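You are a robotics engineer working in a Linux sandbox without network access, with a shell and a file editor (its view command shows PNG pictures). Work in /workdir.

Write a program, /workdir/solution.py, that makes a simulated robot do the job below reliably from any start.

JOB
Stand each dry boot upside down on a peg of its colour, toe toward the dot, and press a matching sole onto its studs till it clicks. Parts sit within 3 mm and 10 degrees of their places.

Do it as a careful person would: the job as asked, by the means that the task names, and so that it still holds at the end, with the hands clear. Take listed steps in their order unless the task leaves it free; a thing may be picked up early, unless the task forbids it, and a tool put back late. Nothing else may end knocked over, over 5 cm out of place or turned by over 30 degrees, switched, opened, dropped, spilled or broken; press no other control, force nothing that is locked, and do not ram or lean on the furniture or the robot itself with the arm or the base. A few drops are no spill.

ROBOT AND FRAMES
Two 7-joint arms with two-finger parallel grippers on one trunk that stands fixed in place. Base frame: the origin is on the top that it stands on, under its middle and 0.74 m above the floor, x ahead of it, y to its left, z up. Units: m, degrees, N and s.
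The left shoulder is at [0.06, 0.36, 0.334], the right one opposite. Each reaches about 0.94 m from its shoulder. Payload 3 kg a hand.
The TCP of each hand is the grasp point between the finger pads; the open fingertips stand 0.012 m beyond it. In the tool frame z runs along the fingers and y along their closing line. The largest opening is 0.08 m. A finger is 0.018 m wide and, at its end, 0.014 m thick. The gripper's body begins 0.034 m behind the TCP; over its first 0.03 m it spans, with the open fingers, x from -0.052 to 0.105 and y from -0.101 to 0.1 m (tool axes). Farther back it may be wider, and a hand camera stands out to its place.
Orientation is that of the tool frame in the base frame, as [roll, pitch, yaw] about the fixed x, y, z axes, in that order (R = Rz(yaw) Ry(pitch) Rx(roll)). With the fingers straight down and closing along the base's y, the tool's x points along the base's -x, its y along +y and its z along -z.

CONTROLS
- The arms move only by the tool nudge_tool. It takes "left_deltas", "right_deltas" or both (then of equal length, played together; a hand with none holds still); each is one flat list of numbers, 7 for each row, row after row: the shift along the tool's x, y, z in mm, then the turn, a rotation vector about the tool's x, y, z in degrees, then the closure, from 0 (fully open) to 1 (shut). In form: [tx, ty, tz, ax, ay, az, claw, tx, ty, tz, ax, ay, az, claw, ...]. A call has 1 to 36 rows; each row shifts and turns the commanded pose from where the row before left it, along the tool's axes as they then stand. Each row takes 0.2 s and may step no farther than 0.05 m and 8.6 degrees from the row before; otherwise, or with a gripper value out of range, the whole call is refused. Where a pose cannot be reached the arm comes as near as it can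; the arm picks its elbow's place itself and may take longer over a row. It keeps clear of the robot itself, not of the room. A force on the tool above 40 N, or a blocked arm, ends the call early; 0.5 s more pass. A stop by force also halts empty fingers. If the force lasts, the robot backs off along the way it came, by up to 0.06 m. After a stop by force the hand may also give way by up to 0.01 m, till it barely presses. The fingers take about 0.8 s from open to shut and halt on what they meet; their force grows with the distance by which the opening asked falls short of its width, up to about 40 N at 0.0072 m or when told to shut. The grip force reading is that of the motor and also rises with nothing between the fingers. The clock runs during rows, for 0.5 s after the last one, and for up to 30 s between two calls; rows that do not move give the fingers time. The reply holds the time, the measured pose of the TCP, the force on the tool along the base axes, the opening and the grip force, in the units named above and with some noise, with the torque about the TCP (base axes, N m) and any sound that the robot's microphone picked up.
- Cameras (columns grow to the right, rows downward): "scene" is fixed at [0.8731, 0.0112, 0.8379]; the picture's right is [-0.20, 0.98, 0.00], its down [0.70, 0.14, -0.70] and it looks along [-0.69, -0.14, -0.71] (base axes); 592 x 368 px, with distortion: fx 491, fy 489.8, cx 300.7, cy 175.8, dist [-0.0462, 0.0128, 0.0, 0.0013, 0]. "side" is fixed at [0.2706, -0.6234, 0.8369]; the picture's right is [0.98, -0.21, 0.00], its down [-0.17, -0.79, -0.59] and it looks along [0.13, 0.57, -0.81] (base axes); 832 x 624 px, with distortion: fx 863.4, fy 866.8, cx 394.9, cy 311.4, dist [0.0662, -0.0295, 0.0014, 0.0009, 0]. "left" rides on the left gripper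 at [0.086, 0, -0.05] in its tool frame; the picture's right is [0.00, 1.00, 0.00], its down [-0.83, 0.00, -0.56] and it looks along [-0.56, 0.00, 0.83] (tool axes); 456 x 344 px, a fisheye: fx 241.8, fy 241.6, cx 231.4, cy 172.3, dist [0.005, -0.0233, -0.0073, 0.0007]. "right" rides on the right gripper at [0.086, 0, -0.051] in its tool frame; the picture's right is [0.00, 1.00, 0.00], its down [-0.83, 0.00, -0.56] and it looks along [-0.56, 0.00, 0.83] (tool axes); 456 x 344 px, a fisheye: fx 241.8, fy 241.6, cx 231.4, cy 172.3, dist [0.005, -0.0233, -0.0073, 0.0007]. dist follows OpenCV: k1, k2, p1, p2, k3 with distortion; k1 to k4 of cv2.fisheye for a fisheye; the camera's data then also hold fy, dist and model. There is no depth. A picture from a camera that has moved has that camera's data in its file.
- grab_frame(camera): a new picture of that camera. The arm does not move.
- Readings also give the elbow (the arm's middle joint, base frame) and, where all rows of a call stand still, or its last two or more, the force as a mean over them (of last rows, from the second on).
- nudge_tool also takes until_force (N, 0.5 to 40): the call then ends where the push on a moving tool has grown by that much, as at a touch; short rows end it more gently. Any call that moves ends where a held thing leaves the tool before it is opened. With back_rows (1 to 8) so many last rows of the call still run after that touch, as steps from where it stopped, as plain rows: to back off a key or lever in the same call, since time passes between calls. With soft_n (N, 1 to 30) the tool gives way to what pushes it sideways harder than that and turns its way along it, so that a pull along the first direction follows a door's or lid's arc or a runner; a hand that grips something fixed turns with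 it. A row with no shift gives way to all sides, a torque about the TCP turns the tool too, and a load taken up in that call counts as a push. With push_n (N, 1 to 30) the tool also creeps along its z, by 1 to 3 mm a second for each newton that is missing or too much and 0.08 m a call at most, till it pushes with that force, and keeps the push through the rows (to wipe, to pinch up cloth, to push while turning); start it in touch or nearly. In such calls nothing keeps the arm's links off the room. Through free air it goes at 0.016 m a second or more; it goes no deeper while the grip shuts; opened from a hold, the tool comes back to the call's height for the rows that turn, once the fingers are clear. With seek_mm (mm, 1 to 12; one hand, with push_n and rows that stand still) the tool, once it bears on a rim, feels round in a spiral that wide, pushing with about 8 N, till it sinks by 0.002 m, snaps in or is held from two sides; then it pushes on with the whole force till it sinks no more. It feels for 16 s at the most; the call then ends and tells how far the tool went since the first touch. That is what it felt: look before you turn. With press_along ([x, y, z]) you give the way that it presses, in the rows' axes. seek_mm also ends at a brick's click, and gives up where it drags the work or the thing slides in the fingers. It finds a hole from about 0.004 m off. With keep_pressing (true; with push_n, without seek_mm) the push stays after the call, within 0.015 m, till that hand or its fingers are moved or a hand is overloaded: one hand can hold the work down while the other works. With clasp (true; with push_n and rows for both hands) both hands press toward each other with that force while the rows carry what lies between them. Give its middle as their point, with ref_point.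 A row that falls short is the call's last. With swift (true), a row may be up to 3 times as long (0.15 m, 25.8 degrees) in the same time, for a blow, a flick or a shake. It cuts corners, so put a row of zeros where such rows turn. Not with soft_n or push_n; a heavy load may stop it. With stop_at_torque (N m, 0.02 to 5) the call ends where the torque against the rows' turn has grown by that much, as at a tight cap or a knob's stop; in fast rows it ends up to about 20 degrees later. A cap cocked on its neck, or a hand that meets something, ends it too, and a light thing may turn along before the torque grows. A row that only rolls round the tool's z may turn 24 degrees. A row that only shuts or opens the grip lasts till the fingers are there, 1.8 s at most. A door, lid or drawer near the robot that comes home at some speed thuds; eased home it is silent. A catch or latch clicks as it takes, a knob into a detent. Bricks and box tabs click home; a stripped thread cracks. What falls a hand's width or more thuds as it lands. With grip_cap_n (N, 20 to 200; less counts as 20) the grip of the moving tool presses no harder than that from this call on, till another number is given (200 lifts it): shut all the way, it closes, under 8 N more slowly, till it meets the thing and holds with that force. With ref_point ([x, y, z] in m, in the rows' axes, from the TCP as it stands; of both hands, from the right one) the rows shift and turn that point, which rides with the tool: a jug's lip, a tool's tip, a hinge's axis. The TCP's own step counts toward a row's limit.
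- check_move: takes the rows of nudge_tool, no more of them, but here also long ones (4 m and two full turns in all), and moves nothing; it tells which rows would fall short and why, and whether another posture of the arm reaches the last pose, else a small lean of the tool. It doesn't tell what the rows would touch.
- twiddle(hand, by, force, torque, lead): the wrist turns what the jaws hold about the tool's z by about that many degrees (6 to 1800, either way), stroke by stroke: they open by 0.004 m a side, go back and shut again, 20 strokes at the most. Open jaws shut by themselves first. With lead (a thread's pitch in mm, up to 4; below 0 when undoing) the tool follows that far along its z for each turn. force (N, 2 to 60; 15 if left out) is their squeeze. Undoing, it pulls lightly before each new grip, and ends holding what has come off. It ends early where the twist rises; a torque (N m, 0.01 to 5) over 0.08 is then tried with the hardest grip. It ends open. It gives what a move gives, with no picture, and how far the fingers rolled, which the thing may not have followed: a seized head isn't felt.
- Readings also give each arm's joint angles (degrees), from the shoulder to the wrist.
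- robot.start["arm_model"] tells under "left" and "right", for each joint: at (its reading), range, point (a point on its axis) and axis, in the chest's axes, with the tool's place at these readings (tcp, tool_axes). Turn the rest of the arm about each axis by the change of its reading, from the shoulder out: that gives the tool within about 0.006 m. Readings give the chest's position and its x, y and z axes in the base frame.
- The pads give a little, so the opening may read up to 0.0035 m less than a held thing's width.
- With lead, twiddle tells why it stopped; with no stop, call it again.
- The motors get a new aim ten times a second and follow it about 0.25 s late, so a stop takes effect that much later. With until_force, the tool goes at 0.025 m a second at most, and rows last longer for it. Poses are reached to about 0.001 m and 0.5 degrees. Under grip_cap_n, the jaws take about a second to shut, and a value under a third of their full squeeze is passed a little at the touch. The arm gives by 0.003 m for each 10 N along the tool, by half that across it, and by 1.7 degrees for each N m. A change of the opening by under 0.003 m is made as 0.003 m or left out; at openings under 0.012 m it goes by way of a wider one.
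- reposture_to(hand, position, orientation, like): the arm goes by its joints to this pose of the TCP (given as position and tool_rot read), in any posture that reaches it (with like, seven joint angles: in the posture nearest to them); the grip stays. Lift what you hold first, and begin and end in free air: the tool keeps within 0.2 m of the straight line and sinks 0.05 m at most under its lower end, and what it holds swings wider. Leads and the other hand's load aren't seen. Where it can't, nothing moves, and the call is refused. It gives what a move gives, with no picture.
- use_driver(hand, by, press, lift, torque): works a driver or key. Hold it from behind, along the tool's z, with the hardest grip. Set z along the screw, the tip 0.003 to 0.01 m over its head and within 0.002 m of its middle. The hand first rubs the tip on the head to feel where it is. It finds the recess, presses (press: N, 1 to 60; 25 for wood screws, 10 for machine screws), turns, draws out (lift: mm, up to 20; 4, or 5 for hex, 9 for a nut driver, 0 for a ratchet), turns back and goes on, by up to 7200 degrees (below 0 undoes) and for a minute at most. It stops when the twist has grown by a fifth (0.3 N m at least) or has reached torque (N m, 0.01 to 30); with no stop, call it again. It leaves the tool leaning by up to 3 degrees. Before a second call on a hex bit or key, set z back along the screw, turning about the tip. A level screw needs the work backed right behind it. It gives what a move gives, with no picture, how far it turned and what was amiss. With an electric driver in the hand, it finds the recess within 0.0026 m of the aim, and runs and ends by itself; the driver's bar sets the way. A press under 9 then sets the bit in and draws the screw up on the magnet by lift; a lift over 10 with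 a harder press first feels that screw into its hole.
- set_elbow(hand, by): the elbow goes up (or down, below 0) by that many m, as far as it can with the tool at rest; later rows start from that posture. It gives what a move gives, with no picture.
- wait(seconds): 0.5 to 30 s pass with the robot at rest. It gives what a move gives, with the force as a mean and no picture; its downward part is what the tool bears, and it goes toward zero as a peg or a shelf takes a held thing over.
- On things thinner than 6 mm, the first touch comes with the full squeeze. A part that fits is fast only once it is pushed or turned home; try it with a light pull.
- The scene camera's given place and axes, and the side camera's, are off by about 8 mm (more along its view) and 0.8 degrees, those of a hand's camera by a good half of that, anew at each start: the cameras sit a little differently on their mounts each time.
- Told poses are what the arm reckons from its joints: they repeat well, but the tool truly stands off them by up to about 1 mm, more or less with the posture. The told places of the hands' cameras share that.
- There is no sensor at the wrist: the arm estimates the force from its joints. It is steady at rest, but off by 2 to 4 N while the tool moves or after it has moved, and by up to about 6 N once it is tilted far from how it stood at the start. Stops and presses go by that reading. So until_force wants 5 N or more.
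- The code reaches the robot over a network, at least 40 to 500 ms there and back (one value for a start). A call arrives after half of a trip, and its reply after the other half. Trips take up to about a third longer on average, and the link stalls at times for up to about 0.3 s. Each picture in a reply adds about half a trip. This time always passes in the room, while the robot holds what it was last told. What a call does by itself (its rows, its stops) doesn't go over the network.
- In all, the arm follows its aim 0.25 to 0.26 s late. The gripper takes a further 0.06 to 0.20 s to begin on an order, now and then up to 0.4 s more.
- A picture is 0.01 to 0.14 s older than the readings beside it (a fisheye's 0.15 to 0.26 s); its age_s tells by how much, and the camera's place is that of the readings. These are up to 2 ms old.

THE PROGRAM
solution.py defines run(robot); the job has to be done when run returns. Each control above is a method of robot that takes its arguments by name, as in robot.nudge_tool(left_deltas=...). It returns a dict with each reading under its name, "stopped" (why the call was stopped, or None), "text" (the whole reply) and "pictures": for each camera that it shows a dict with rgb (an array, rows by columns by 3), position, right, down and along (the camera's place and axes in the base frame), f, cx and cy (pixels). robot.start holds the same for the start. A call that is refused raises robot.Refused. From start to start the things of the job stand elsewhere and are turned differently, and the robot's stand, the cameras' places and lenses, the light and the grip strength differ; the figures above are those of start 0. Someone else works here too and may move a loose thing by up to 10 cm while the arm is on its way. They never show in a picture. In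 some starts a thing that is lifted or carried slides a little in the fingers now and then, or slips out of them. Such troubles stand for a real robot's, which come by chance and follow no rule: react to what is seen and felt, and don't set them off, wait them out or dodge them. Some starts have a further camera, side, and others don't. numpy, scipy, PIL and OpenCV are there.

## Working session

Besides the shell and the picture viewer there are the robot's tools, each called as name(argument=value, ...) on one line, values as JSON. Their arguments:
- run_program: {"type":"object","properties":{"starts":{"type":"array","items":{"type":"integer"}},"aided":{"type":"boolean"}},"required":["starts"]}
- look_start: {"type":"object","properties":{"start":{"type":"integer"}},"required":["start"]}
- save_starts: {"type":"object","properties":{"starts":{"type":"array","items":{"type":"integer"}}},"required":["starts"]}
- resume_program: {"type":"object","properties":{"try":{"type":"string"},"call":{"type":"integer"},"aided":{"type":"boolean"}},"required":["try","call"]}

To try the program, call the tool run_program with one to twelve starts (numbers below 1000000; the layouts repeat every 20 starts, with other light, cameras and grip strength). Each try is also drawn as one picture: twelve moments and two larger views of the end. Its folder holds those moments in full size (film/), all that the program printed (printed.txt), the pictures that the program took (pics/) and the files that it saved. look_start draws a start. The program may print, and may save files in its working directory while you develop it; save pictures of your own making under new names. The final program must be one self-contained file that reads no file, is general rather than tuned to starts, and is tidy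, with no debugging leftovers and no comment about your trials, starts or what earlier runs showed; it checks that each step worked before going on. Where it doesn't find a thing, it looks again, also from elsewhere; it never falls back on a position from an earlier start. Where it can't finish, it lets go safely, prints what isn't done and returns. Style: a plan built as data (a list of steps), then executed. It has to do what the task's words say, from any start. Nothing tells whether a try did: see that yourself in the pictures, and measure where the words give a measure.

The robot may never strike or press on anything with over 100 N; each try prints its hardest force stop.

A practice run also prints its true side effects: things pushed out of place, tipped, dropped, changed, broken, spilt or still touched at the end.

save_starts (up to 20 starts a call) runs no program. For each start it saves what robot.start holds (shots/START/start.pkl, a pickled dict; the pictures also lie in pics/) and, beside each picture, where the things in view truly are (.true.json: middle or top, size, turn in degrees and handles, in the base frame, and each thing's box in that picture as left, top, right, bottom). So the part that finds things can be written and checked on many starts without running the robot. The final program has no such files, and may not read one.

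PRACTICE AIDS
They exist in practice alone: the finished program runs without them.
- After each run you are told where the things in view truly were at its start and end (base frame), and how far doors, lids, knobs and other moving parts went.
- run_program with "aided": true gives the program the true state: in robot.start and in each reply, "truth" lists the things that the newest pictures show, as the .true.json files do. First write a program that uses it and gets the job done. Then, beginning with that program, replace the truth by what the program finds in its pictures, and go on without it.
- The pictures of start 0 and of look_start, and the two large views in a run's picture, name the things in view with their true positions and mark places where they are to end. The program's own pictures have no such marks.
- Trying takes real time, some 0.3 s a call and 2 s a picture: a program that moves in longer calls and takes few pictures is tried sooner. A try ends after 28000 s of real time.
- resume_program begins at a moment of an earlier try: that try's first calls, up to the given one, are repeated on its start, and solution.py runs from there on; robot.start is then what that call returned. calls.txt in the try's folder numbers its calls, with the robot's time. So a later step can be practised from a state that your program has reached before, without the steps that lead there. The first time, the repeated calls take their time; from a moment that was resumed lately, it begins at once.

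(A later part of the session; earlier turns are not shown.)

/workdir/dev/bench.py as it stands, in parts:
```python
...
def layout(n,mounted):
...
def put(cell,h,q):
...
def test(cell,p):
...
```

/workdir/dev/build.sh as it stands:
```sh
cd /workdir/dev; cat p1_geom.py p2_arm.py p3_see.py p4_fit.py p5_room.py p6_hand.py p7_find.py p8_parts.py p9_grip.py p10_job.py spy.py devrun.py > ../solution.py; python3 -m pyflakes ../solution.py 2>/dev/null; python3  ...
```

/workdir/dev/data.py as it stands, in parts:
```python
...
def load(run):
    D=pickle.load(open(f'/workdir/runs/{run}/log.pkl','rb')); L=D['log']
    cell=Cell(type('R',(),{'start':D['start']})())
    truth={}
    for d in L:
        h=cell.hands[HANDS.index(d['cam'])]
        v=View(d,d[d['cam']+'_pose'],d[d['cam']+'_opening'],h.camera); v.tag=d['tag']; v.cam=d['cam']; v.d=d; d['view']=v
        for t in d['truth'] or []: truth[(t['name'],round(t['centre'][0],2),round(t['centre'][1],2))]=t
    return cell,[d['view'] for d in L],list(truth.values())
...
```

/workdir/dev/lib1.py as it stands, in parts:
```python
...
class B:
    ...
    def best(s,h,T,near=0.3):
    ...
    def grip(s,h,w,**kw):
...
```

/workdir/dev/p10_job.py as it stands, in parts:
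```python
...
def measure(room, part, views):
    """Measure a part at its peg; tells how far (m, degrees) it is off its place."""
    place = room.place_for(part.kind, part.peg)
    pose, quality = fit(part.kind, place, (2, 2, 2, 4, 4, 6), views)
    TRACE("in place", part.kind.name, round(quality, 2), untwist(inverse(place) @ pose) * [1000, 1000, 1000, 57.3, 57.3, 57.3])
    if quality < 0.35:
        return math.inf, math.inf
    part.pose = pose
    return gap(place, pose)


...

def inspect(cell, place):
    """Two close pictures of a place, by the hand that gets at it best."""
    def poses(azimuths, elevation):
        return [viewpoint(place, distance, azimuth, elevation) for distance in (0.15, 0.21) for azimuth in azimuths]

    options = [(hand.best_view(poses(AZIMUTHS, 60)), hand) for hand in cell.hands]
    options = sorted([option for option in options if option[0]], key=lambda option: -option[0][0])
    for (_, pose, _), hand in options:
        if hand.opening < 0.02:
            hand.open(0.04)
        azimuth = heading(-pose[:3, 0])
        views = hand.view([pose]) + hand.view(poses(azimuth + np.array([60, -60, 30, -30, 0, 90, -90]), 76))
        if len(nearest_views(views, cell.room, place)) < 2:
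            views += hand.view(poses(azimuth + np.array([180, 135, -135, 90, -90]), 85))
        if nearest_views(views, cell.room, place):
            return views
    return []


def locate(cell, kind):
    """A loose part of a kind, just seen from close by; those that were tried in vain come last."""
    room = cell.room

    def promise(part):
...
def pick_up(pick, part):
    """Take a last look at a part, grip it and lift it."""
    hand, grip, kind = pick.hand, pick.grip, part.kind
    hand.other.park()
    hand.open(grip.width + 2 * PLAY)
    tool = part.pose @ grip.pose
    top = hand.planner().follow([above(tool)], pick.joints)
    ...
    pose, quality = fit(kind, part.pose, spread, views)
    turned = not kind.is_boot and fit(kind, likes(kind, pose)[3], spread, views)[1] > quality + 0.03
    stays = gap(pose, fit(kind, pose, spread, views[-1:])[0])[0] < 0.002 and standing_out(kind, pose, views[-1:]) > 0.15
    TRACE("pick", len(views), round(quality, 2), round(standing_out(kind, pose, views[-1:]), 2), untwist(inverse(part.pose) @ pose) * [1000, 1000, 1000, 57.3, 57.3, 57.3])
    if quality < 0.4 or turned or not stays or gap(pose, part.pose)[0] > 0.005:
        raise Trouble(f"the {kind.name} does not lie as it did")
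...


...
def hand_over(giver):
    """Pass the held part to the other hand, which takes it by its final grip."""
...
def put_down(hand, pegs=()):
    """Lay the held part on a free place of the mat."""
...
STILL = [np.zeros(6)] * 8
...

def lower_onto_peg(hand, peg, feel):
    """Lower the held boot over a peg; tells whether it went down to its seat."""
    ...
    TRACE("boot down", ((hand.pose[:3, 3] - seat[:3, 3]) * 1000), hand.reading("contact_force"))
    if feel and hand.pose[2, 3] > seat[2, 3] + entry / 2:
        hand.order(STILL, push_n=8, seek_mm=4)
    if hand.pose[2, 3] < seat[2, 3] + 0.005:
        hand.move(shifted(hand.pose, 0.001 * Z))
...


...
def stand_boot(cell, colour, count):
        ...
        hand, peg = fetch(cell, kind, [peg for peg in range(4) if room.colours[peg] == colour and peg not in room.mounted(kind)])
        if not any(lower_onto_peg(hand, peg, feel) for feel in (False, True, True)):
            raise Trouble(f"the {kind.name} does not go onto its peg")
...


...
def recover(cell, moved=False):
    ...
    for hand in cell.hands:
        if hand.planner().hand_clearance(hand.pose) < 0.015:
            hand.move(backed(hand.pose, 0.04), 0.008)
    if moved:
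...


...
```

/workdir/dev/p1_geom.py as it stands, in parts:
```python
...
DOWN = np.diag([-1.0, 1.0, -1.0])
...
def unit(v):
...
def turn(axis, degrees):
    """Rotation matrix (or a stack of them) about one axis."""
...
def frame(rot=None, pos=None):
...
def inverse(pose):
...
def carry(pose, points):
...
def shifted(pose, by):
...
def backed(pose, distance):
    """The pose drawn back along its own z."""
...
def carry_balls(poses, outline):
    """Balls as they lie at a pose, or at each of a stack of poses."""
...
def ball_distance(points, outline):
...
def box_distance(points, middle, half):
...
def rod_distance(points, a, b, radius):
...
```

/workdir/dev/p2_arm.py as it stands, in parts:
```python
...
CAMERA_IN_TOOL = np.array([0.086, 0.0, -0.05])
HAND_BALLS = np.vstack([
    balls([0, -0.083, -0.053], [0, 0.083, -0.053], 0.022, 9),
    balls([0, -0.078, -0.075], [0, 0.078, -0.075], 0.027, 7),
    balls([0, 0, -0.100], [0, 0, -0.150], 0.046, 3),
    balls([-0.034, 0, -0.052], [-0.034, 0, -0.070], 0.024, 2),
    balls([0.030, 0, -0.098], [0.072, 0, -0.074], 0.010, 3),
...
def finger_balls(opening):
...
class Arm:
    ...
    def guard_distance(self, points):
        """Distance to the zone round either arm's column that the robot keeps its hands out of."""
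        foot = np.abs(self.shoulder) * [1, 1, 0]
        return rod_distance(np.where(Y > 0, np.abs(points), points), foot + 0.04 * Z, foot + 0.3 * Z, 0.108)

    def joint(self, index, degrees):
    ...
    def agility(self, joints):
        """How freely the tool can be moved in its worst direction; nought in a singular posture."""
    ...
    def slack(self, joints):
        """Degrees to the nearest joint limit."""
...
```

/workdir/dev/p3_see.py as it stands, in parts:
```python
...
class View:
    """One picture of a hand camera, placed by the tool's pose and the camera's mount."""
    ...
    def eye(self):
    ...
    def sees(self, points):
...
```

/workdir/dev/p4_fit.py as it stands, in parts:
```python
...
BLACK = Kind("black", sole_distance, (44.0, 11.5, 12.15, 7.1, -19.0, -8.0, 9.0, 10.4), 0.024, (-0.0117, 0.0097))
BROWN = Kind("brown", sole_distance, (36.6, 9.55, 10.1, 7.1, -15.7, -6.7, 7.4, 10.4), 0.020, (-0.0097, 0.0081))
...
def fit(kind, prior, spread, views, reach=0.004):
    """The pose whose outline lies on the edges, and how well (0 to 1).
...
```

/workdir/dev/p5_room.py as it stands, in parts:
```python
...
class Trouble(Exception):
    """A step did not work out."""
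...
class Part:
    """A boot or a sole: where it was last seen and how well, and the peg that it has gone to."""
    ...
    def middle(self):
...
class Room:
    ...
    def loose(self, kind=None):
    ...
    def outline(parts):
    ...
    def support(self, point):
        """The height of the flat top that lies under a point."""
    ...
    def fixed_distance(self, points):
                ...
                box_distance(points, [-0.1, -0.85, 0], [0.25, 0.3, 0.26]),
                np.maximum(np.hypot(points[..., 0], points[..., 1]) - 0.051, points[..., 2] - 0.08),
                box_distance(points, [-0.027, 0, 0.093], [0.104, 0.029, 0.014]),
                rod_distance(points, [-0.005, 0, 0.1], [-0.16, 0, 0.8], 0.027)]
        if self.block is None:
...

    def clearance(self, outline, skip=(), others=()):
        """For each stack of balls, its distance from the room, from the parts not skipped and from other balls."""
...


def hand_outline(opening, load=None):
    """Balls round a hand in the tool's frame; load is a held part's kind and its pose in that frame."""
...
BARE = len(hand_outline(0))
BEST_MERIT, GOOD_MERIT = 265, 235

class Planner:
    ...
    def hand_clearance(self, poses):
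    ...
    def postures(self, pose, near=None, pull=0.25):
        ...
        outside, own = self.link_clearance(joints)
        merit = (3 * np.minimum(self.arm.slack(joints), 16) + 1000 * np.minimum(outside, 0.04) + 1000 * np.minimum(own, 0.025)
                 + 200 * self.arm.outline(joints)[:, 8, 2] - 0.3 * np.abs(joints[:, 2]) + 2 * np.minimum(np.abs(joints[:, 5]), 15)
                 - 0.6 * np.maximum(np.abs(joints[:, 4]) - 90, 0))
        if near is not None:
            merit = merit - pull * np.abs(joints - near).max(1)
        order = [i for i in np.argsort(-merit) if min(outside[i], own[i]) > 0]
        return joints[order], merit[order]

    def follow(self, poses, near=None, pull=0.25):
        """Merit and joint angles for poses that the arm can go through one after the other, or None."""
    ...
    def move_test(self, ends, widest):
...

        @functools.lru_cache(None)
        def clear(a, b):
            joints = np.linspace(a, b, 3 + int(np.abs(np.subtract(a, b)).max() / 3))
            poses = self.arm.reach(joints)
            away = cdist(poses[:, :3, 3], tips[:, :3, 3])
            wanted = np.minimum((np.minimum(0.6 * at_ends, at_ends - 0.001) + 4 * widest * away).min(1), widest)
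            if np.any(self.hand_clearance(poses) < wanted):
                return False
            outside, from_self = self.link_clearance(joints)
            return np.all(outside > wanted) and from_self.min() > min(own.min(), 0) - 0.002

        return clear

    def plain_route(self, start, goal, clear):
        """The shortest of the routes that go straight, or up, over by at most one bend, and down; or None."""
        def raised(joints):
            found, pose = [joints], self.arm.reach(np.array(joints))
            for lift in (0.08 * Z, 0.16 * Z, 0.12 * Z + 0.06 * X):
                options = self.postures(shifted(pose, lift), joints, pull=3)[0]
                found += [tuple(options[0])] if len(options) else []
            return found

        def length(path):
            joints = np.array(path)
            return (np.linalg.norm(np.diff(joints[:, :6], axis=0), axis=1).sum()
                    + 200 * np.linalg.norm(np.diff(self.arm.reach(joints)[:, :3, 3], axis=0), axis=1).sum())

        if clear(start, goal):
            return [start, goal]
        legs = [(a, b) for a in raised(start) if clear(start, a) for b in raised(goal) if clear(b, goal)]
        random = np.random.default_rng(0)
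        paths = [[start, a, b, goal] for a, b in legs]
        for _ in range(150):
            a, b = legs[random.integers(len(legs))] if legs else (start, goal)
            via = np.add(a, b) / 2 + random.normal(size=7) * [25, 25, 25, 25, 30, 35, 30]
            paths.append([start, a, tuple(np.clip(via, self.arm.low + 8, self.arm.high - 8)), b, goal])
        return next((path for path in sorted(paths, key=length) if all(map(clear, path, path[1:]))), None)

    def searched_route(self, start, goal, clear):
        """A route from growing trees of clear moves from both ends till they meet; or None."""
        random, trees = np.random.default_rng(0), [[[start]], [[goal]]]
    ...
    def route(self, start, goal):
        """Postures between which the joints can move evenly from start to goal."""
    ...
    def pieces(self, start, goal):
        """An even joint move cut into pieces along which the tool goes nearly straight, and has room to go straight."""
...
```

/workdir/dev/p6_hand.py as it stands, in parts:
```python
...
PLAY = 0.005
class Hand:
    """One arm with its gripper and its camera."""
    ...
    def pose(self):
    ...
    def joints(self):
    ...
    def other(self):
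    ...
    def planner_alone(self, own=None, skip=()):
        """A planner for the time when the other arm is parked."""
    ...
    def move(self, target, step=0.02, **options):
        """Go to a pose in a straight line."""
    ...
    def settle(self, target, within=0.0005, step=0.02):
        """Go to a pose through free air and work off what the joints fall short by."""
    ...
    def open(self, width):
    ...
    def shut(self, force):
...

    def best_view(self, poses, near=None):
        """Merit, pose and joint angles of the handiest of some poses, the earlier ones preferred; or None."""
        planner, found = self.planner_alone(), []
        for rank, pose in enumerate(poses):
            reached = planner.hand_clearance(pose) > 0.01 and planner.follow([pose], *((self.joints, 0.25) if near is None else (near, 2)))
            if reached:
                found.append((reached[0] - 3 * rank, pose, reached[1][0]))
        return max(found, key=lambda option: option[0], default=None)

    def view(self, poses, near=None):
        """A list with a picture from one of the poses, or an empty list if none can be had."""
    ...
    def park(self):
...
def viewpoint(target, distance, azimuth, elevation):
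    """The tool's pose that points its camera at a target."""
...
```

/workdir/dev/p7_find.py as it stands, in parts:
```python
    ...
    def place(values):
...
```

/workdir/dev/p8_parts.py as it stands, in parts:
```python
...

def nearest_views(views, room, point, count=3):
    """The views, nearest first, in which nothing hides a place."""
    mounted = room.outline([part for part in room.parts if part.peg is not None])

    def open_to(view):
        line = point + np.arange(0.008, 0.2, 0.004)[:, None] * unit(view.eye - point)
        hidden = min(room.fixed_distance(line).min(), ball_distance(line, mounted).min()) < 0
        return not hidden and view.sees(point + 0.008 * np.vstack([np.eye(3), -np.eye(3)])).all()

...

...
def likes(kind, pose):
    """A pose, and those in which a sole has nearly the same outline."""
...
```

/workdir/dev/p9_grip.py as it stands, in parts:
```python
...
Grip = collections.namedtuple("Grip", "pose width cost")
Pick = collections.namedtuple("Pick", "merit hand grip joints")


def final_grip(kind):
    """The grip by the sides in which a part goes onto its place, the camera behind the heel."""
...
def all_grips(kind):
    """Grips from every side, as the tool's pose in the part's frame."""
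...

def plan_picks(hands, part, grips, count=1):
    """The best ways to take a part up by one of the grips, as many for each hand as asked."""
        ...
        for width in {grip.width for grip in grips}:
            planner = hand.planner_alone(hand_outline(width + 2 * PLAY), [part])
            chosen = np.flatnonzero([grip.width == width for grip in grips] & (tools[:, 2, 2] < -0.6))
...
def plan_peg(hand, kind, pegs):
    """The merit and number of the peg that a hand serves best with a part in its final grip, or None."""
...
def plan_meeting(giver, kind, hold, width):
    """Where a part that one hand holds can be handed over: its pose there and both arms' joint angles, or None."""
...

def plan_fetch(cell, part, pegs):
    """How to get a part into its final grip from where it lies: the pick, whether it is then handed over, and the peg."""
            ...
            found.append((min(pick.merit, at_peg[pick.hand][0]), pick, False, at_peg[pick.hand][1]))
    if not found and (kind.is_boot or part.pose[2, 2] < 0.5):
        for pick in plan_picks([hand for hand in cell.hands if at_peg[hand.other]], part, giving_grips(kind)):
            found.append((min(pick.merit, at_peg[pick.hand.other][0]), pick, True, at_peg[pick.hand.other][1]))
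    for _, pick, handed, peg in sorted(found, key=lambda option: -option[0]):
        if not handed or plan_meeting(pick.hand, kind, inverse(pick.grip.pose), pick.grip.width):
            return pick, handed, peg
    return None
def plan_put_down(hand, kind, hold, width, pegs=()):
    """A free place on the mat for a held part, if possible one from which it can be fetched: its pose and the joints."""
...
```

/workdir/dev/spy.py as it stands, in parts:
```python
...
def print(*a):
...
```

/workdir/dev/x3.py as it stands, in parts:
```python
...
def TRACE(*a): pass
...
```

```bash
cd /workdir; python3 - <<'E'
def sub(p,*pairs):
    s=open(p).read()
    for a,b in pairs:
        assert s.count(a)==1,(p,a,s.count(a))
        s=s.replace(a,b)
    open(p,'w').write(s)
sub('dev/p5_room.py',
('''                np.maximum(np.hypot(points[..., 0], points[..., 1]) - 0.051, points[..., 2] - 0.08),
                box_distance(points, [-0.027, 0, 0.093], [0.104, 0.029, 0.014]),
''','''                np.maximum(np.hypot(points[..., 0], points[..., 1]) - 0.051, points[..., 2] - 0.05),
                rod_distance(points, [0, 0, 0], [0, 0, 0.06], 0.042),
                box_distance(points, [-0.027, 0, 0.093], [0.098, 0.023, 0.009]) - 0.005,
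'''),
('BEST_MERIT, GOOD_MERIT = 265, 235','BEST_MERIT, GOOD_MERIT, FAIR_MERIT = 265, 235, 215'),
('''        merit = (3 * np.minimum(self.arm.slack(joints), 16) + 1000 * np.minimum(outside, 0.04) + 1000 * np.minimum(own, 0.025)
                 + 200 * self.arm.outline(joints)[:, 8, 2] - 0.3 * np.abs(joints[:, 2]) + 2 * np.minimum(np.abs(joints[:, 5]), 15)
                 - 0.6 * np.maximum(np.abs(joints[:, 4]) - 90, 0))
''','''        agility, elbow = self.arm.agility(joints), self.arm.outline(joints)[:, 8, 2]
        merit = (3 * np.minimum(self.arm.slack(joints), 16) + 1000 * np.minimum(outside, 0.04) + 1000 * np.minimum(own, 0.025)
                 + 430 * np.minimum(agility, 0.07) + 200 * elbow
                 - 0.3 * np.abs(joints[:, 2]) - 0.4 * np.maximum(np.abs(joints[:, 4]) - 90, 0))
'''),
('if min(outside[i], own[i]) > 0]','if min(outside[i], own[i], agility[i] - 0.012) > 0]'))
sub('dev/p9_grip.py',
('''Pick = collections.namedtuple("Pick", "merit hand grip joints")
''','''Pick = collections.namedtuple("Pick", "merit hand grip joints")
Drag = collections.namedtuple("Drag", "merit hand tool shift joints")
'''),
('def plan_fetch(cell, part, pegs):','def plan_fetch(cell, part, pegs, least=FAIR_MERIT):'),
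('''    if not found and (kind.is_boot or''','''    if all(option[0] < least for option in found) and (kind.is_boot or'''),
('''    for _, pick, handed, peg in sorted(found, key=lambda option: -option[0]):
        if not handed or plan_meeting(pick.hand, kind, inverse(pick.grip.pose), pick.grip.width):
''','''    for merit, pick, handed, peg in sorted(found, key=lambda option: -option[0]):
        if merit >= least and (not handed or plan_meeting(pick.hand, kind, inverse(pick.grip.pose), pick.grip.width)):
'''))
s=open('dev/p9_grip.py').read().rstrip('\n')+'''


@functools.lru_cache(None)
def fingertip_poses():
    """Poses of a shut hand, upright or leaning, whose lowest fingertip edge lies at the origin."""
    leans = [np.eye(3)] + [turn(turn(Z, way) @ X, lean) for lean in (8, 16, 24, 32) for way in range(0, 360, 45)]
    poses = []
    for lean, yaw in itertools.product(leans, range(0, 360, 10)):
        rot = lean @ turn(Z, yaw) @ DOWN
        tips = finger_balls(0)[:, :3] @ rot.T
        poses.append(frame(rot, 0.002 * Z - tips[tips[:, 2] < tips[:, 2].min() + 0.0005].mean(0)))
    return np.array(poses)


def plan_drag(cell, part):
    """How a fingertip can draw a sole that lies flat to a place where it is easier to grip, or None."""
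    room, kind, level = cell.room, part.kind, cell.room.support(part.middle)
    if kind.is_boot or abs(part.pose[2, 2]) < 0.98:
        return None
    tools = np.vstack([shifted(fingertip_poses(), carry(part.pose, share * kind.length * X) * [1, 1, 0] + (level + 0.007) * Z)
                       for share in (-0.35, 0, 0.35)])
    planners = {hand: hand.planner_alone(hand_outline(0), [part]) for hand in cell.hands}
    clearance = planners[cell.hands[0]].hand_clearance
    tools = tools[np.minimum(clearance(tools), clearance(backed(tools, 0.04))) > 0.001]
    drags = []
    for length, way in itertools.product((0.04, 0.07, 0.1), range(0, 360, 30)):
        shift = length * turn(Z, way) @ X
        steps = np.linspace(0, 1, 8)[1:, None] * shift
        swept = carry_balls(np.array([shifted(part.pose, step + 0.003 * Z) for step in steps]), kind.balls)
        if not len(tools) or room.clearance(swept, [part], [hand.arm.column for hand in cell.hands]).min() < 0.002:
            continue
        if abs(room.support(part.middle + 1.3 * shift) - level) > 0.002:
            continue
        free = np.min([clearance(shifted(tools, step)) for step in [0 * shift, *steps, shift + 0.03 * Z]], 0)
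        order = [index for index in np.argsort(-free - 0.01 * -tools[:, 2, 2]) if free[index] > 0.001]
        for hand, planner in planners.items():
            for index in order[:6]:
                tool = tools[index]
                reached = planner.follow([backed(tool, 0.04), tool, shifted(tool, shift / 2), shifted(tool, shift), shifted(tool, shift + 0.04 * Z)])
                if reached:
                    drags.append(Drag(reached[0] + 4000 * free[index] - 100 * length, hand, tool, shift, reached[1][0]))
                    break
    drags.sort(key=lambda drag: -drag.merit)

    @functools.lru_cache(None)
    def frees(shift):
        there = Part(kind, shifted(part.pose, shift))
        return any(pick.merit > FAIR_MERIT + 5 for pick in plan_picks(cell.hands, there, all_grips(kind), beside=part))

    return next((drag for drag in drags if frees(tuple(drag.shift))), max(drags, key=lambda drag: drag.shift @ X, default=None))


'''
open('dev/p9_grip.py','w').write(s)
sub('dev/p9_grip.py',('def plan_picks(hands, part, grips, count=1):','def plan_picks(hands, part, grips, count=1, beside=None):'),
('hand_outline(width + 2 * PLAY), [part])','hand_outline(width + 2 * PLAY), [part, beside])'))
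E
cat > dev/b4.py <<'E'
exec(open('/workdir/dev/bench.py').read())
def routes(cell,h,q,own=None):
    try:
        pl=h.planner_alone(own); r=pl.route(h.home_joints,q); return len([1 for a,b in zip([h.home_joints]+r,r) for _ in pl.pieces(a,b)])
    except NoWay: return 'NOWAY'
for n in map(int,sys.argv[1:]):
    cell=layout(n,True); room=cell.room
    print(n,'pegs',[max((lambda r:round(r[0]) if r else 0)(plan_peg(h,k,[i])) for h in cell.hands) for i,k in enumerate((BLACK,BLACK,BROWN,BROWN))])
    for p in room.loose():
        if p.middle[0]>0.3 and abs(p.middle[1])<0.25 or p.tilt: continue
        s,pick=test(cell,p)
        if pick: s+=f' legs {routes(cell,pick.hand,pick.joints,hand_outline(pick.grip.width+0.01))}'
        if not pick or pick.merit<FAIR_MERIT:
            t0=time.time(); d=plan_drag(cell,p)
            s+='\n         drag '+(f"{d.hand.name[0]} m{d.merit:.0f} {d.shift.round(3)} lean {math.degrees(math.acos(min(1,-d.tool[2,2]))):.0f} {d.joints.round().astype(int).tolist()} free {d.hand.planner_alone(hand_outline(0),[p]).hand_clearance(d.tool):.4f} legs {routes(cell,d.hand,d.joints,hand_outline(0))} {time.time()-t0:.0f}s" if d else 'NONE')
            if d:
                old=p.pose; p.pose=shifted(old,d.shift); s+=' -> '+test(cell,p)[0]; p.pose=old
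        print('   ',p.kind.colour,p.middle[:2].round(3),s,flush=True)
E
(python3 dev/b4.py 0 1 2 3 4 5 6 7 8 9 10 > /tmp/b1a.txt 2>&1 &  python3 dev/b4.py 11 12 13 14 15 16 17 18 19 > /tmp/b1b.txt 2>&1; wait); cat /tmp/b1a.txt /tmp/b1b.txt
```

```text
0 pegs [270, 270, 271, 274]
    black [0.119 0.051] reloc  r m226 c31 w44 t15 [82, 17, -3, 146, 36, 26, -141] legs 3
    brown [0.343 0.251] direct r m244 c0 w20 t0 [64, 44, 1, 97, -1, 39, -181] legs 2
    brown [ 0.122 -0.217] reloc  l m171 c39 w37 t30 [38, 41, 37, 123, -120, 13, 93] legs 3
         drag l m273 [0.02  0.035 0.   ] lean 24 [60, 31, 23, 127, 39, 13, -49] free 0.0070 legs 3 5s -> reloc  l m238 c11 w20 t15 [72, 30, 6, 124, 23, 31, 61]
1 pegs [267, 274, 269, 271]
    brown [ 0.215 -0.063] direct l m265 c0 w20 t0 [70, 18, 0, 146, 0, 16, 49] legs 3
    brown [ 0.2   -0.316] NONE 0
         drag l m248 [ 0.035 -0.061  0.   ] lean 24 [40, 52, 37, 101, -12, 26, -87] free 0.0070 legs 2 6s -> reloc  r m229 c19 w20 t45 [-1, 14, 1, 158, -7, 53, -1]
2 pegs [271, 274, 273, 271]
    brown [0.116 0.124] direct r m242 c0 w20 t0 [32, 33, 45, 135, -51, 30, -55] legs 3
3 pegs [274, 273, 270, 269]
    black [ 0.111 -0.011] NONE 0
         drag l m284 [ 0.035 -0.061  0.   ] lean 32 [80, 20, -3, 138, 22, 53, 69] free 0.0070 legs 3 5s -> direct l m228 c0 w24 t0 [77, 18, 1, 148, -2, 15, 103]
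    black [0.11  0.098] direct r m243 c0 w24 t0 [28, 32, 48, 140, -54, 29, -103] legs 3
    brown [0.277 0.356] reloc  l m228 c19 w20 t45 [3, 17, 1, 151, -5, 57, -1] legs 1
4 pegs [274, 273, 270, 269]
    brown [ 0.275 -0.243] direct l m224 c0 w20 t0 [83, 40, -14, 105, 15, 36, 103] legs 2
5 pegs [274, 270, 270, 274]
    black [0.431 0.277] direct l m252 c0 w24 t0 [43, 14, -23, 157, 28, 12, 103] legs 1
6 pegs [272, 272, 273, 267]
    black [0.329 0.343] direct l m225 c0 w24 t0 [-15, 19, 28, 149, 148, -16, -101] legs 2
    black [ 0.205 -0.063] direct l m265 c0 w24 t0 [71, 18, 0, 146, 0, 16, -141] legs 3
    brown [0.389 0.405] direct l m238 c0 w20 t0 [75, 29, -65, 159, 75, 27, -181] legs 1
7 pegs [267, 269, 269, 268]
    black [ 0.124 -0.153] direct l m244 c0 w24 t0 [43, 32, 36, 131, -40, 29, -105] legs 4
    brown [ 0.204 -0.421] reloc  r m220 c19 w20 t45 [-18, 12, -3, 161, -1, 51, -1] legs 1
8 pegs [270, 273, 272, 270]
    black [0.171 0.156] direct r m259 c0 w24 t0 [79, 26, -1, 131, 1, 23, -41] legs 3
    brown [0.362 0.3  ] direct l m224 c0 w20 t0 [99, 28, -67, 163, 79, 26, -97] legs 2
9 pegs [270, 273, 272, 270]
    black [ 0.164 -0.072] reloc  r m244 c11 w24 t15 [67, 8, 2, 161, 16, 25, 13] legs 2
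    brown [0.174 0.155] direct r m259 c0 w20 t0 [77, 26, 1, 131, -1, 23, -53] legs 3
10 pegs [274, 273, 267, 270]
    black [ 0.282 -0.019] reloc  r m259 c7 w24 t0 [56, 13, 0, 154, 0, 13, -113] legs 2
    black [ 0.192 -0.276] reloc  r m199 c39 w44 t45 [26, 12, -2, 162, 12, 51, 1] legs 1
         drag l m265 [0.035 0.02  0.   ] lean 16 [50, 40, 25, 112, -4, 23, -77] free 0.0070 legs 2 8s -> reloc  l m235 c11 w24 t15 [75, 35, 0, 120, 5, 10, -189]
    brown [0.091 0.152] reloc  r m221 c7 w20 t0 [29, 42, 53, 129, -59, 38, 27] legs 3
    brown [0.27  0.091] reloc  r m236 c27 w37 t0 [65, 22, 0, 137, 0, 21, -153] legs 2
11 pegs [273, 274, 269, 267]
    black [0.311 0.369] direct l m223 c0 w24 t0 [-20, 17, 27, 153, 147, -14, 29] legs 2
    brown [0.236 0.176] direct r m246 c0 w20 t0 [41, 33, 30, 122, -31, 32, -193] legs 3
12 pegs [270, 273, 272, 270]
    brown [ 0.147 -0.213] reloc  l m214 c31 w37 t15 [66, 32, 13, 122, 19, 24, -95] legs 3
         drag l m270 [-0.035  0.02   0.   ] lean 8 [82, 29, 0, 126, 17, 21, -43] free 0.0070 legs 2 21s -> reloc  l m230 c11 w20 t15 [53, 32, 26, 129, -68, 17, -105]
13 pegs [271, 269, 269, 266]
    black [0.22  0.227] reloc  l m224 c19 w24 t45 [27, 11, -9, 160, 34, 53, 5] legs 1
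    black [ 0.107 -0.196] reloc  l m226 c11 w24 t15 [49, 33, 27, 132, -50, 8, 17] legs 2
14 pegs [272, 274, 274, 271]
    brown [ 0.111 -0.163] direct l m237 c0 w20 t0 [92, 26, -7, 131, 8, 23, 95] legs 3
15 pegs [270, 270, 272, 273]
    black [ 0.288 -0.355] direct r m222 c0 w24 t0 [-15, 14, 27, 157, 147, -12, -191] legs 2
    brown [ 0.143 -0.156] reloc  l m227 c27 w37 t0 [92, 26, -10, 131, 11, 23, 83] legs 3
    brown [0.123 0.013] NONE 0
         drag r m289 [-0.02   0.035  0.   ] lean 24 [75, 17, 1, 141, 17, 44, 71] free 0.0070 legs 3 6s -> reloc  r m220 c11 w20 t15 [20, 38, 57, 138, -44, 46, -139]
16 pegs [274, 273, 270, 269]
    black [0.099 0.234] NONE 0
         drag r m239 [-0.087 -0.05   0.   ] lean 32 [45, 38, 42, 130, 46, 4, -89] free 0.0020 legs 3 4s -> reloc  l m223 c19 w24 t45 [119, 13, 2, 160, -22, 51, -3]
    brown [0.147 0.038] NONE 0
         drag r m274 [-0.02   0.035  0.   ] lean 16 [79, 15, -2, 145, 16, 34, 73] free 0.0051 legs 3 4s -> direct r m252 c0 w20 t0 [38, 23, 36, 145, -41, 20, 99]
17 pegs [271, 274, 273, 271]
    brown [ 0.12  -0.175] reloc  l m229 c7 w20 t0 [84, 27, -1, 129, 1, 24, -45] legs 2
18 pegs [265, 268, 269, 274]
    black [ 0.184 -0.133] reloc  l m234 c11 w24 t15 [70, 24, 0, 139, -57, 8, 81] legs 3
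    brown [ 0.472 -0.281] direct r m266 c0 w20 t0 [11, 16, 0, 151, 0, 13, -187] legs 1
19 pegs [274, 273, 270, 269]
    black [0.337 0.34 ] direct r m226 c0 w24 t0 [62, 58, 9, 70, -10, 52, -53] legs 2
    black [0.131 0.104] reloc  r m218 c39 w44 t15 [80, 21, -1, 139, 36, 27, 51] legs 3
    brown [0.128 0.009] NONE 0
         drag r m270 [0.   0.04 0.  ] lean 24 [73, 16, 3, 144, 17, 42, 81] free 0.0031 legs 3 3s -> reloc  r m244 c14 w20 t15 [82, 16, -2, 148, 43, 23, 45]
```

```bash
cd /workdir; cat > dev/sub.py <<'E'
def sub(p,*pairs):
    p='/workdir/dev/'+p; s=open(p).read()
    for a,b in pairs:
        assert s.count(a)==1,(p,a,s.count(a))
        s=s.replace(a,b)
    open(p,'w').write(s)
def func(p,name,new):
    """replace a top-level function"""
    import re
    p='/workdir/dev/'+p; s=open(p).read()
    m=re.search(r'^def '+name+r'\(.*?(?=^\S|\Z)',s,re.S|re.M); assert m,name
    open(p,'w').write(s[:m.start()]+new.strip('\n')+'\n\n\n'+s[m.end():])
E
python3 - <<'E'
import sys; sys.path.insert(0,'/workdir/dev')
from sub import *
sub('p2_arm.py',('''        foot = np.abs(self.shoulder) * [1, 1, 0]
        return rod_distance(np.where(Y > 0, np.abs(points), points), foot + 0.04 * Z, foot + 0.3 * Z, 0.108)
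''','''        foot, points = np.abs(self.shoulder) * [1, 1, 0] + 0.04 * Z, np.where(Y > 0, np.abs(points), points)
        return np.minimum(rod_distance(points, foot, foot + 0.26 * Z, 0.108), rod_distance(points, foot - 0.05 * X, foot - 0.15 * X, 0.125))
'''))
func('p9_grip.py','plan_drag','''
def plan_drag(cell, part):
    """How a fingertip can draw a sole that lies flat to a place where it is easier to grip, or None."""
    room, kind, level = cell.room, part.kind, cell.room.support(part.middle)
    if kind.is_boot or abs(part.pose[2, 2]) < 0.98:
        return None
    tools = np.vstack([shifted(fingertip_poses(), carry(part.pose, share * kind.length * X) * [1, 1, 0] + (level + 0.007) * Z)
                       for share in (-0.35, 0, 0.35)])
    whole, body = (cell.hands[0].planner_alone(own, [part]).hand_clearance for own in (hand_outline(0), HAND_BALLS))
    tools, found = tools[np.minimum(whole(tools), whole(backed(tools, 0.04))) > 0.001], []
    for length, way in itertools.product((0.04, 0.07, 0.1), range(0, 360, 30) if len(tools) else ()):
        shift = length * turn(Z, way) @ X
        steps = np.linspace(0, 1, 9)[:, None] * shift
        swept = carry_balls(np.array([shifted(part.pose, step + 0.003 * Z) for step in steps[1:]]), kind.balls)
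        end = part.middle + 1.3 * shift
        if (room.clearance(swept, [part], [hand.arm.column for hand in cell.hands]).min() < 0.002
                or abs(room.support(end) - level) > 0.002 or end[0] < min(0.09, part.middle[0]) - 0.001):
            continue
        free = np.min([body(shifted(tools, step)) for step in [*steps, shift + 0.03 * Z]], 0)
        drags = []
        for hand, index in itertools.product(cell.hands, np.argsort(0.005 * tools[:, 2, 2] - free)[:5]):
            tool = tools[index]
            path = [backed(tool, 0.04)] + [shifted(tool, step) for step in (0 * shift, shift / 2, shift, shift + 0.04 * Z)]
            reached = hand.planner_alone(hand_outline(0), [part]).follow(path)
            if reached:
                drags.append(Drag(reached[0] + 3000 * min(free[index], 0.012), hand, tool, shift, reached[1][0]))
        if drags:
            picks = plan_picks(cell.hands, Part(kind, shifted(part.pose, shift)), all_grips(kind), beside=part)
            ease = min(picks[0].merit, GOOD_MERIT) if picks else 100 * np.mean(body(shifted(fingertip_poses(), end)) > 0)
            drag = max(drags, key=lambda drag: drag.merit)
            found.append((ease + 0.3 * drag.merit - 50 * length, drag))
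    return max(found, key=lambda option: option[0])[1] if found else None
''')
func('p10_job.py','fetch','''
def draw_out(drag, part):
    """Press a fingertip on a sole and draw it along the table."""
    hand, rows = drag.hand, math.ceil(np.linalg.norm(drag.shift) / 0.004)
    pressing = dict(push_n=7, press_along=(-drag.tool[2, :3]).tolist())
    hand.other.park()
    hand.shut(200)
    hand.go(backed(drag.tool, 0.04), drag.joints)
    hand.settle(shifted(drag.tool, 0.008 * Z), 0.001, 0.006)
    hand.order(STILL, **pressing) or hand.order([np.r_[1000 * drag.shift @ drag.tool[:3, :3] / rows, 0, 0, 0]] * rows, **pressing)
    part.pose = shifted(part.pose, (hand.pose - drag.tool)[:3, 3] * [1, 1, 0])
    hand.move(shifted(hand.pose, 0.04 * Z), 0.008)


def bring_out(cell, part, pegs):
    """Lay a part that lies awkwardly onto the mat, or first draw it out of a place too tight for a grip."""
    picks = plan_picks(cell.hands, part, all_grips(part.kind), 3)
    pick = next((pick for pick in picks if plan_put_down(pick.hand, part.kind, inverse(pick.grip.pose), pick.grip.width)), None)
    drag = None if pick and pick.merit > FAIR_MERIT - 5 else plan_drag(cell, part)
    TRACE("bring out", pick and (pick.hand.name, round(pick.merit), round(pick.grip.cost), pick.grip.width), drag and (drag.hand.name, round(drag.merit), drag.shift))
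    if drag:
        draw_out(drag, part)
    elif pick:
        pick_up(pick, part)
        put_down(pick.hand, pegs)
    else:
        raise Trouble(f"neither hand gets at the {part.kind.name}")


def fetch(cell, kind, pegs):
    """Get a loose part into a hand that can bring it to one of the pegs; returns that hand and peg."""
    if any(hand.part for hand in cell.hands):
        raise Trouble("a hand is not free")
    for least in [FAIR_MERIT] * 3 + [0] * 3:
        part = locate(cell, kind)
        plan = plan_fetch(cell, part, pegs, least)
        TRACE("plan", kind.name, round(part.quality, 2), part.middle, part.pose[2, :3], plan and (plan[0].hand.name, round(plan[0].merit), round(plan[0].grip.cost), plan[1:]))
        if not plan:
            bring_out(cell, part, pegs)
            continue
        pick, handed, peg = plan
        hand = pick.hand.other if handed else pick.hand
        pick_up(pick, part)
        if handed:
            hand_over(pick.hand)
        if kind.is_boot or not handed and np.allclose(hand.grip.pose, final_grip(kind).pose):
            return hand, peg
        put_down(hand, pegs)
    raise Trouble(f"the {kind.name} could not be brought into a good grip")
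''')
sub('p10_job.py',('''    turned = not kind.is_boot and fit(kind, likes(kind, pose)[3], spread, views)[1] > quality + 0.03
''',''),('''    if quality < 0.4 or turned or not stays''','''    if quality < 0.4 or not stays'''),
('''    part.pose = pose
    tool = pose @ grip.pose
''','''    part.pose, tool = pose, pose @ grip.pose
    turned, better = (pose, 0) if kind.is_boot else fit(kind, likes(kind, pose)[3], spread, views)
    TRACE("turned", round(better, 2))
    if better > quality + 0.03:
        part.pose, grip = turned, grip._replace(pose=inverse(turned) @ tool)
'''),
('''        if hand.planner().hand_clearance(hand.pose) < 0.015:
''','''        here, behind = hand.planner().hand_clearance(np.array([hand.pose, backed(hand.pose, 0.04)]))
        if here < min(0.015, behind):
'''),
('def lower_onto_peg(hand, peg, feel):','def lower_onto_peg(hand, peg):'),
('if feel and hand.pose','if hand.pose'),
('lower_onto_peg(hand, peg, feel) for feel in (False, True, True)','lower_onto_peg(hand, peg) for _ in range(3)'))
E
cat > dev/b5.py <<'E'
exec(open('/workdir/dev/bench.py').read())
def go(self,target,joints):
    pl=self.planner(); r=pl.route(self.joints,joints); self.cell.legs+=len([1 for a,b in zip([self.joints]+r,r) for _ in pl.pieces(a,b)]); put(self.cell,self,joints)
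Hand.go=go
Hand.look=lambda self: View(self.cell.robot.start['pictures'][self.name],self.pose,0.04,self.camera)
for n in map(int,sys.argv[1:]):
    cell=layout(n,True); room=cell.room
    for p in room.loose():
        if p.middle[0]>0.3 or p.tilt: continue
        for h in cell.hands: put(cell,h,h.home_joints); cell.readings[h.name+'_opening']=0.04
        cell.legs=0; t0=time.time(); V=inspect(cell,p.middle); S=nearest_views(V,room,p.middle)
        s=' '.join(f"{'lr'[v.camera is cell.hands[1].camera]}{np.linalg.norm(v.eye-p.middle):.2f}" for v in S)+f' of {len(V)} legs {cell.legs} {time.time()-t0:.0f}s'
        for h in cell.hands: h.park()
        if not plan_fetch(cell,p,range(4)):
          _,pick=test(cell,p)
          if not pick or pick.merit<FAIR_MERIT-5:
            t0=time.time(); d=plan_drag(cell,p)
            s+='\n         drag '+(f"{d.hand.name[0]} m{d.merit:.0f} {d.shift.round(3)} lean {math.degrees(math.acos(min(1,-d.tool[2,2]))):.0f} {d.joints.round().astype(int).tolist()} free {d.hand.planner_alone(HAND_BALLS,[p]).hand_clearance(d.tool):.4f} {time.time()-t0:.0f}s" if d else 'NONE')
            if d:
                old=p.pose; p.pose=shifted(old,d.shift); s+=' -> '+test(cell,p)[0]; p.pose=old
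        print(n,p.kind.colour,p.middle[:2].round(3),s,flush=True)
E
(python3 dev/b5.py 0 1 2 3 4 5 6 7 8 9 10 > /tmp/b1a.txt 2>&1 &  python3 dev/b5.py 11 12 13 14 15 16 17 18 19 > /tmp/b1b.txt 2>&1; wait); cat /tmp/b1a.txt /tmp/b1b.txt
```

```text
0 black [0.119 0.051] r0.15 r0.15 of 2 legs 5 1s
0 brown [ 0.122 -0.217]  of 0 legs 0 0s
         drag l m280 [0.02  0.035 0.   ] lean 32 [75, 29, 6, 125, -94, 21, 79] free 0.0089 6s -> reloc  l m238 c11 w20 t15 [72, 30, 6, 124, 23, 31, 61]
1 brown [ 0.215 -0.063] l0.15 l0.15 of 2 legs 4 1s
1 brown [ 0.2   -0.316]  of 0 legs 0 0s
         drag l m263 [0.035 0.061 0.   ] lean 24 [41, 52, 35, 101, -9, 26, -79] free 0.0120 18s -> direct l m241 c0 w20 t0 [55, 41, 20, 105, -22, 37, -85]
2 brown [0.116 0.124] r0.15 r0.15 of 2 legs 4 1s
3 black [ 0.111 -0.011] l0.21 l0.21 of 3 legs 5 1s
         drag l m289 [ 0.035 -0.061  0.   ] lean 32 [80, 20, -3, 138, 22, 53, 69] free 0.0093 7s -> direct l m228 c0 w24 t0 [77, 18, 1, 148, -2, 15, 103]
3 black [0.11  0.098] r0.15 r0.15 of 2 legs 5 1s
3 brown [0.277 0.356] l0.15 l0.15 of 2 legs 4 0s
4 brown [ 0.275 -0.243] l0.15 l0.15 of 2 legs 3 0s
6 black [ 0.205 -0.063] l0.15 l0.15 of 2 legs 4 1s
7 black [ 0.124 -0.153] l0.15 l0.21 of 2 legs 4 1s
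7 brown [ 0.204 -0.421]  of 0 legs 0 0s
8 black [0.171 0.156] r0.15 r0.15 of 2 legs 3 1s
9 black [ 0.164 -0.072] l0.15 l0.15 of 2 legs 4 1s
9 brown [0.174 0.155] r0.15 r0.15 of 2 legs 3 1s
10 black [ 0.282 -0.019] r0.15 r0.15 of 2 legs 2 0s
10 black [ 0.192 -0.276]  of 0 legs 0 0s
         drag l m277 [0.02  0.035 0.   ] lean 24 [47, 39, 29, 118, 15, 17, -55] free 0.0149 16s -> reloc  l m236 c11 w24 t15 [76, 33, 0, 124, 4, 8, -187]
10 brown [0.091 0.152] r0.15 r0.15 of 2 legs 6 1s
10 brown [0.27  0.091] r0.15 r0.15 of 2 legs 3 1s
11 brown [0.236 0.176] r0.15 r0.15 of 2 legs 4 1s
12 brown [ 0.147 -0.213] r0.15 r0.21 of 2 legs 5 0s
13 black [0.22  0.227] r0.15 r0.15 of 2 legs 6 0s
13 black [ 0.107 -0.196]  of 0 legs 0 0s
14 brown [ 0.111 -0.163] l0.15 l0.15 of 2 legs 3 0s
15 black [ 0.288 -0.355] l0.15 l0.15 of 2 legs 4 1s
15 brown [ 0.143 -0.156] l0.15 l0.15 of 2 legs 5 0s
15 brown [0.123 0.013] r0.15 r0.15 of 2 legs 4 0s
         drag r m301 [0.   0.07 0.  ] lean 24 [76, 18, 0, 141, 18, 44, 81] free 0.0122 10s -> reloc  r m242 c7 w20 t0 [34, 26, 41, 143, -46, 23, -137]
16 black [0.099 0.234]  of 0 legs 0 0s
         drag r m227 [-0.  -0.1  0. ] lean 32 [42, 40, 35, 121, -124, 11, 87] free 0.0022 6s -> direct r m234 c0 w24 t0 [25, 42, 55, 132, -62, 39, 93]
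16 brown [0.147 0.038] r0.15 r0.15 of 2 legs 5 1s
         drag r m277 [0.   0.04 0.  ] lean 8 [33, 17, 39, 154, -12, 15, 103] free 0.0114 8s -> direct r m255 c0 w20 t0 [44, 22, 29, 145, -33, 19, 91]
17 brown [ 0.12  -0.175] l0.15 l0.15 of 2 legs 5 0s
18 black [ 0.184 -0.133] l0.15 l0.21 of 2 legs 4 1s
19 black [0.131 0.104] r0.15 r0.15 of 2 legs 5 1s
19 brown [0.128 0.009] r0.15 r0.21 of 2 legs 4 1s
         drag r m272 [0.   0.04 0.  ] lean 24 [73, 16, 3, 144, 17, 42, 81] free 0.0031 6s -> reloc  r m244 c14 w20 t15 [82, 16, -2, 148, 43, 23, 45]
```

```bash
cd /workdir; python3 - <<'E'
import sys; sys.path.insert(0,'/workdir/dev')
from sub import *
sub('p6_hand.py',('''    def best_view(self, poses, near=None):
        """Merit, pose and joint angles of the handiest of some poses, the earlier ones preferred; or None."""
        planner, found = self.planner_alone(), []
        for rank, pose in enumerate(poses):
            reached = planner.hand_clearance(pose) > 0.01 and planner.follow([pose], *((self.joints, 0.25) if near is None else (near, 2)))
            if reached:
                found.append((reached[0] - 3 * rank, pose, reached[1][0]))
''','''    def best_view(self, poses, near=None, dislike=3.0):
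        """Merit, pose and joint angles of the handiest of some poses, the earlier ones preferred; or None."""
        planner, found = self.planner_alone(), []
        for rank, pose in enumerate(poses):
            if any(merit > BEST_MERIT - dislike * rank for merit, _, _ in found):
                break
            room = planner.hand_clearance(pose)
            reached = room > 0.008 and planner.follow([pose], *((self.joints, 0.25) if near is None else (near, 2)))
            if reached:
                found.append((reached[0] - dislike * rank - 1000 * max(0.02 - room, 0), pose, reached[1][0]))
'''))
sub('p5_room.py',('''    def clearance(self, outline''','''    def is_open(self, point, eye):
        """Whether nothing fixed, and no part at a peg, hides a place from an eye."""
        line = point + np.arange(0.008, min(0.2, np.linalg.norm(eye - point)), 0.004)[:, None] * unit(eye - point)
        mounted = self.outline([part for part in self.parts if part.peg is not None])
        return min(self.fixed_distance(line).min(initial=1), ball_distance(line, mounted).min(initial=1)) > 0

    def clearance(self, outline'''))
func('p8_parts.py','nearest_views','''
def nearest_views(views, room, point, count=3):
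    """The views, nearest first, in which nothing hides a place."""
    around = point + 0.008 * np.vstack([np.eye(3), -np.eye(3)])
    views = [view for view in views if view.sees(around).all() and room.is_open(point, view.eye)]
    return sorted(views, key=lambda view: np.linalg.norm(view.eye - point))[:count]
''')
func('p10_job.py','inspect','''
def inspect(cell, place):
    """Two close pictures of a place from different sides, by the hand that gets at it best."""
    def sight(pose):
        return unit(carry(pose, CAMERA_IN_TOOL) - place)

    poses = [viewpoint(place, distance, azimuth, elevation)
             for distance in (0.15, 0.2, 0.25) for elevation in (60, 78, 45, 100) for azimuth in range(0, 360, 30)]
    poses, views = [pose for pose in poses if cell.room.is_open(place, carry(pose, CAMERA_IN_TOOL))], []
    for _ in range(4):
        options = [(hand.best_view(poses, dislike=0.7), hand) for hand in cell.hands]
        options = [option for option in options if option[0]]
        if not options:
            break
        (_, taken, _), hand = max(options, key=lambda option: option[0][0])
        if hand.opening < 0.02:
            hand.open(0.04)
        views += hand.view([taken])
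        if len(nearest_views(views, cell.room, place)) > 1:
            break
        poses = [pose for pose in poses if sight(pose) @ sight(taken) < math.cos(math.radians(22))]
    return views
''')
s=open('/workdir/dev/b5.py').read()
s=s.replace('''{np.linalg.norm(v.eye-p.middle):.2f}" for''','''{np.linalg.norm(v.eye-p.middle):.2f}/{math.degrees(math.asin(unit(v.eye-p.middle)[2])):.0f}" for''').replace("if not plan_fetch(cell,p,range(4)):","if 0:")
open('/workdir/dev/b5.py','w').write(s)
E
(python3 dev/b5.py 0 1 3 7 10 > /tmp/b1a.txt 2>&1 &  python3 dev/b5.py 12 13 15 16 19 > /tmp/b1b.txt 2>&1; wait); cat /tmp/b1a.txt /tmp/b1b.txt
```

```text
0 black [0.119 0.051] r0.15/78 r0.15/60 of 2 legs 4 2s
0 brown [ 0.122 -0.217] l0.15/78 l0.20/45 of 2 legs 6 2s
1 brown [ 0.215 -0.063] l0.15/60 l0.15/60 of 2 legs 4 2s
1 brown [ 0.2   -0.316] r0.15/81 l0.25/45 of 2 legs 4 1s
3 black [ 0.111 -0.011] l0.15/78 l0.20/80 of 2 legs 4 2s
3 black [0.11  0.098] r0.15/78 r0.15/60 of 2 legs 5 2s
3 brown [0.277 0.356] l0.15/80 r0.20/45 of 2 legs 4 2s
7 black [ 0.124 -0.153] l0.15/60 l0.20/78 of 2 legs 4 2s
7 brown [ 0.204 -0.421] r0.15/80 r0.15/45 of 2 legs 4 1s
10 black [ 0.282 -0.019] r0.15/60 r0.15/60 of 2 legs 2 1s
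10 black [ 0.192 -0.276] r0.15/80 l0.20/45 of 2 legs 4 1s
10 brown [0.091 0.152] r0.15/78 r0.20/80 of 2 legs 5 1s
10 brown [0.27  0.091] l0.15/78 l0.15/60 of 2 legs 2 1s
12 brown [ 0.147 -0.213] l0.15/78 l0.20/80 of 2 legs 3 1s
13 black [0.22  0.227] r0.15/60 l0.15/80 of 2 legs 7 1s
13 black [ 0.107 -0.196] l0.15/78 l0.15/80 of 2 legs 3 0s
15 black [ 0.288 -0.355] r0.15/78 r0.15/80 of 2 legs 2 2s
15 brown [ 0.143 -0.156] l0.15/60 l0.20/60 of 2 legs 5 2s
15 brown [0.123 0.013] r0.15/78 r0.20/80 of 2 legs 4 2s
16 black [0.099 0.234] l0.15/80 r0.20/45 of 2 legs 8 1s
16 brown [0.147 0.038] r0.15/78 r0.15/60 of 2 legs 5 2s
19 black [0.131 0.104] r0.15/60 r0.15/60 of 2 legs 4 2s
19 brown [0.128 0.009] r0.15/78 r0.15/60 of 2 legs 5 2s
```

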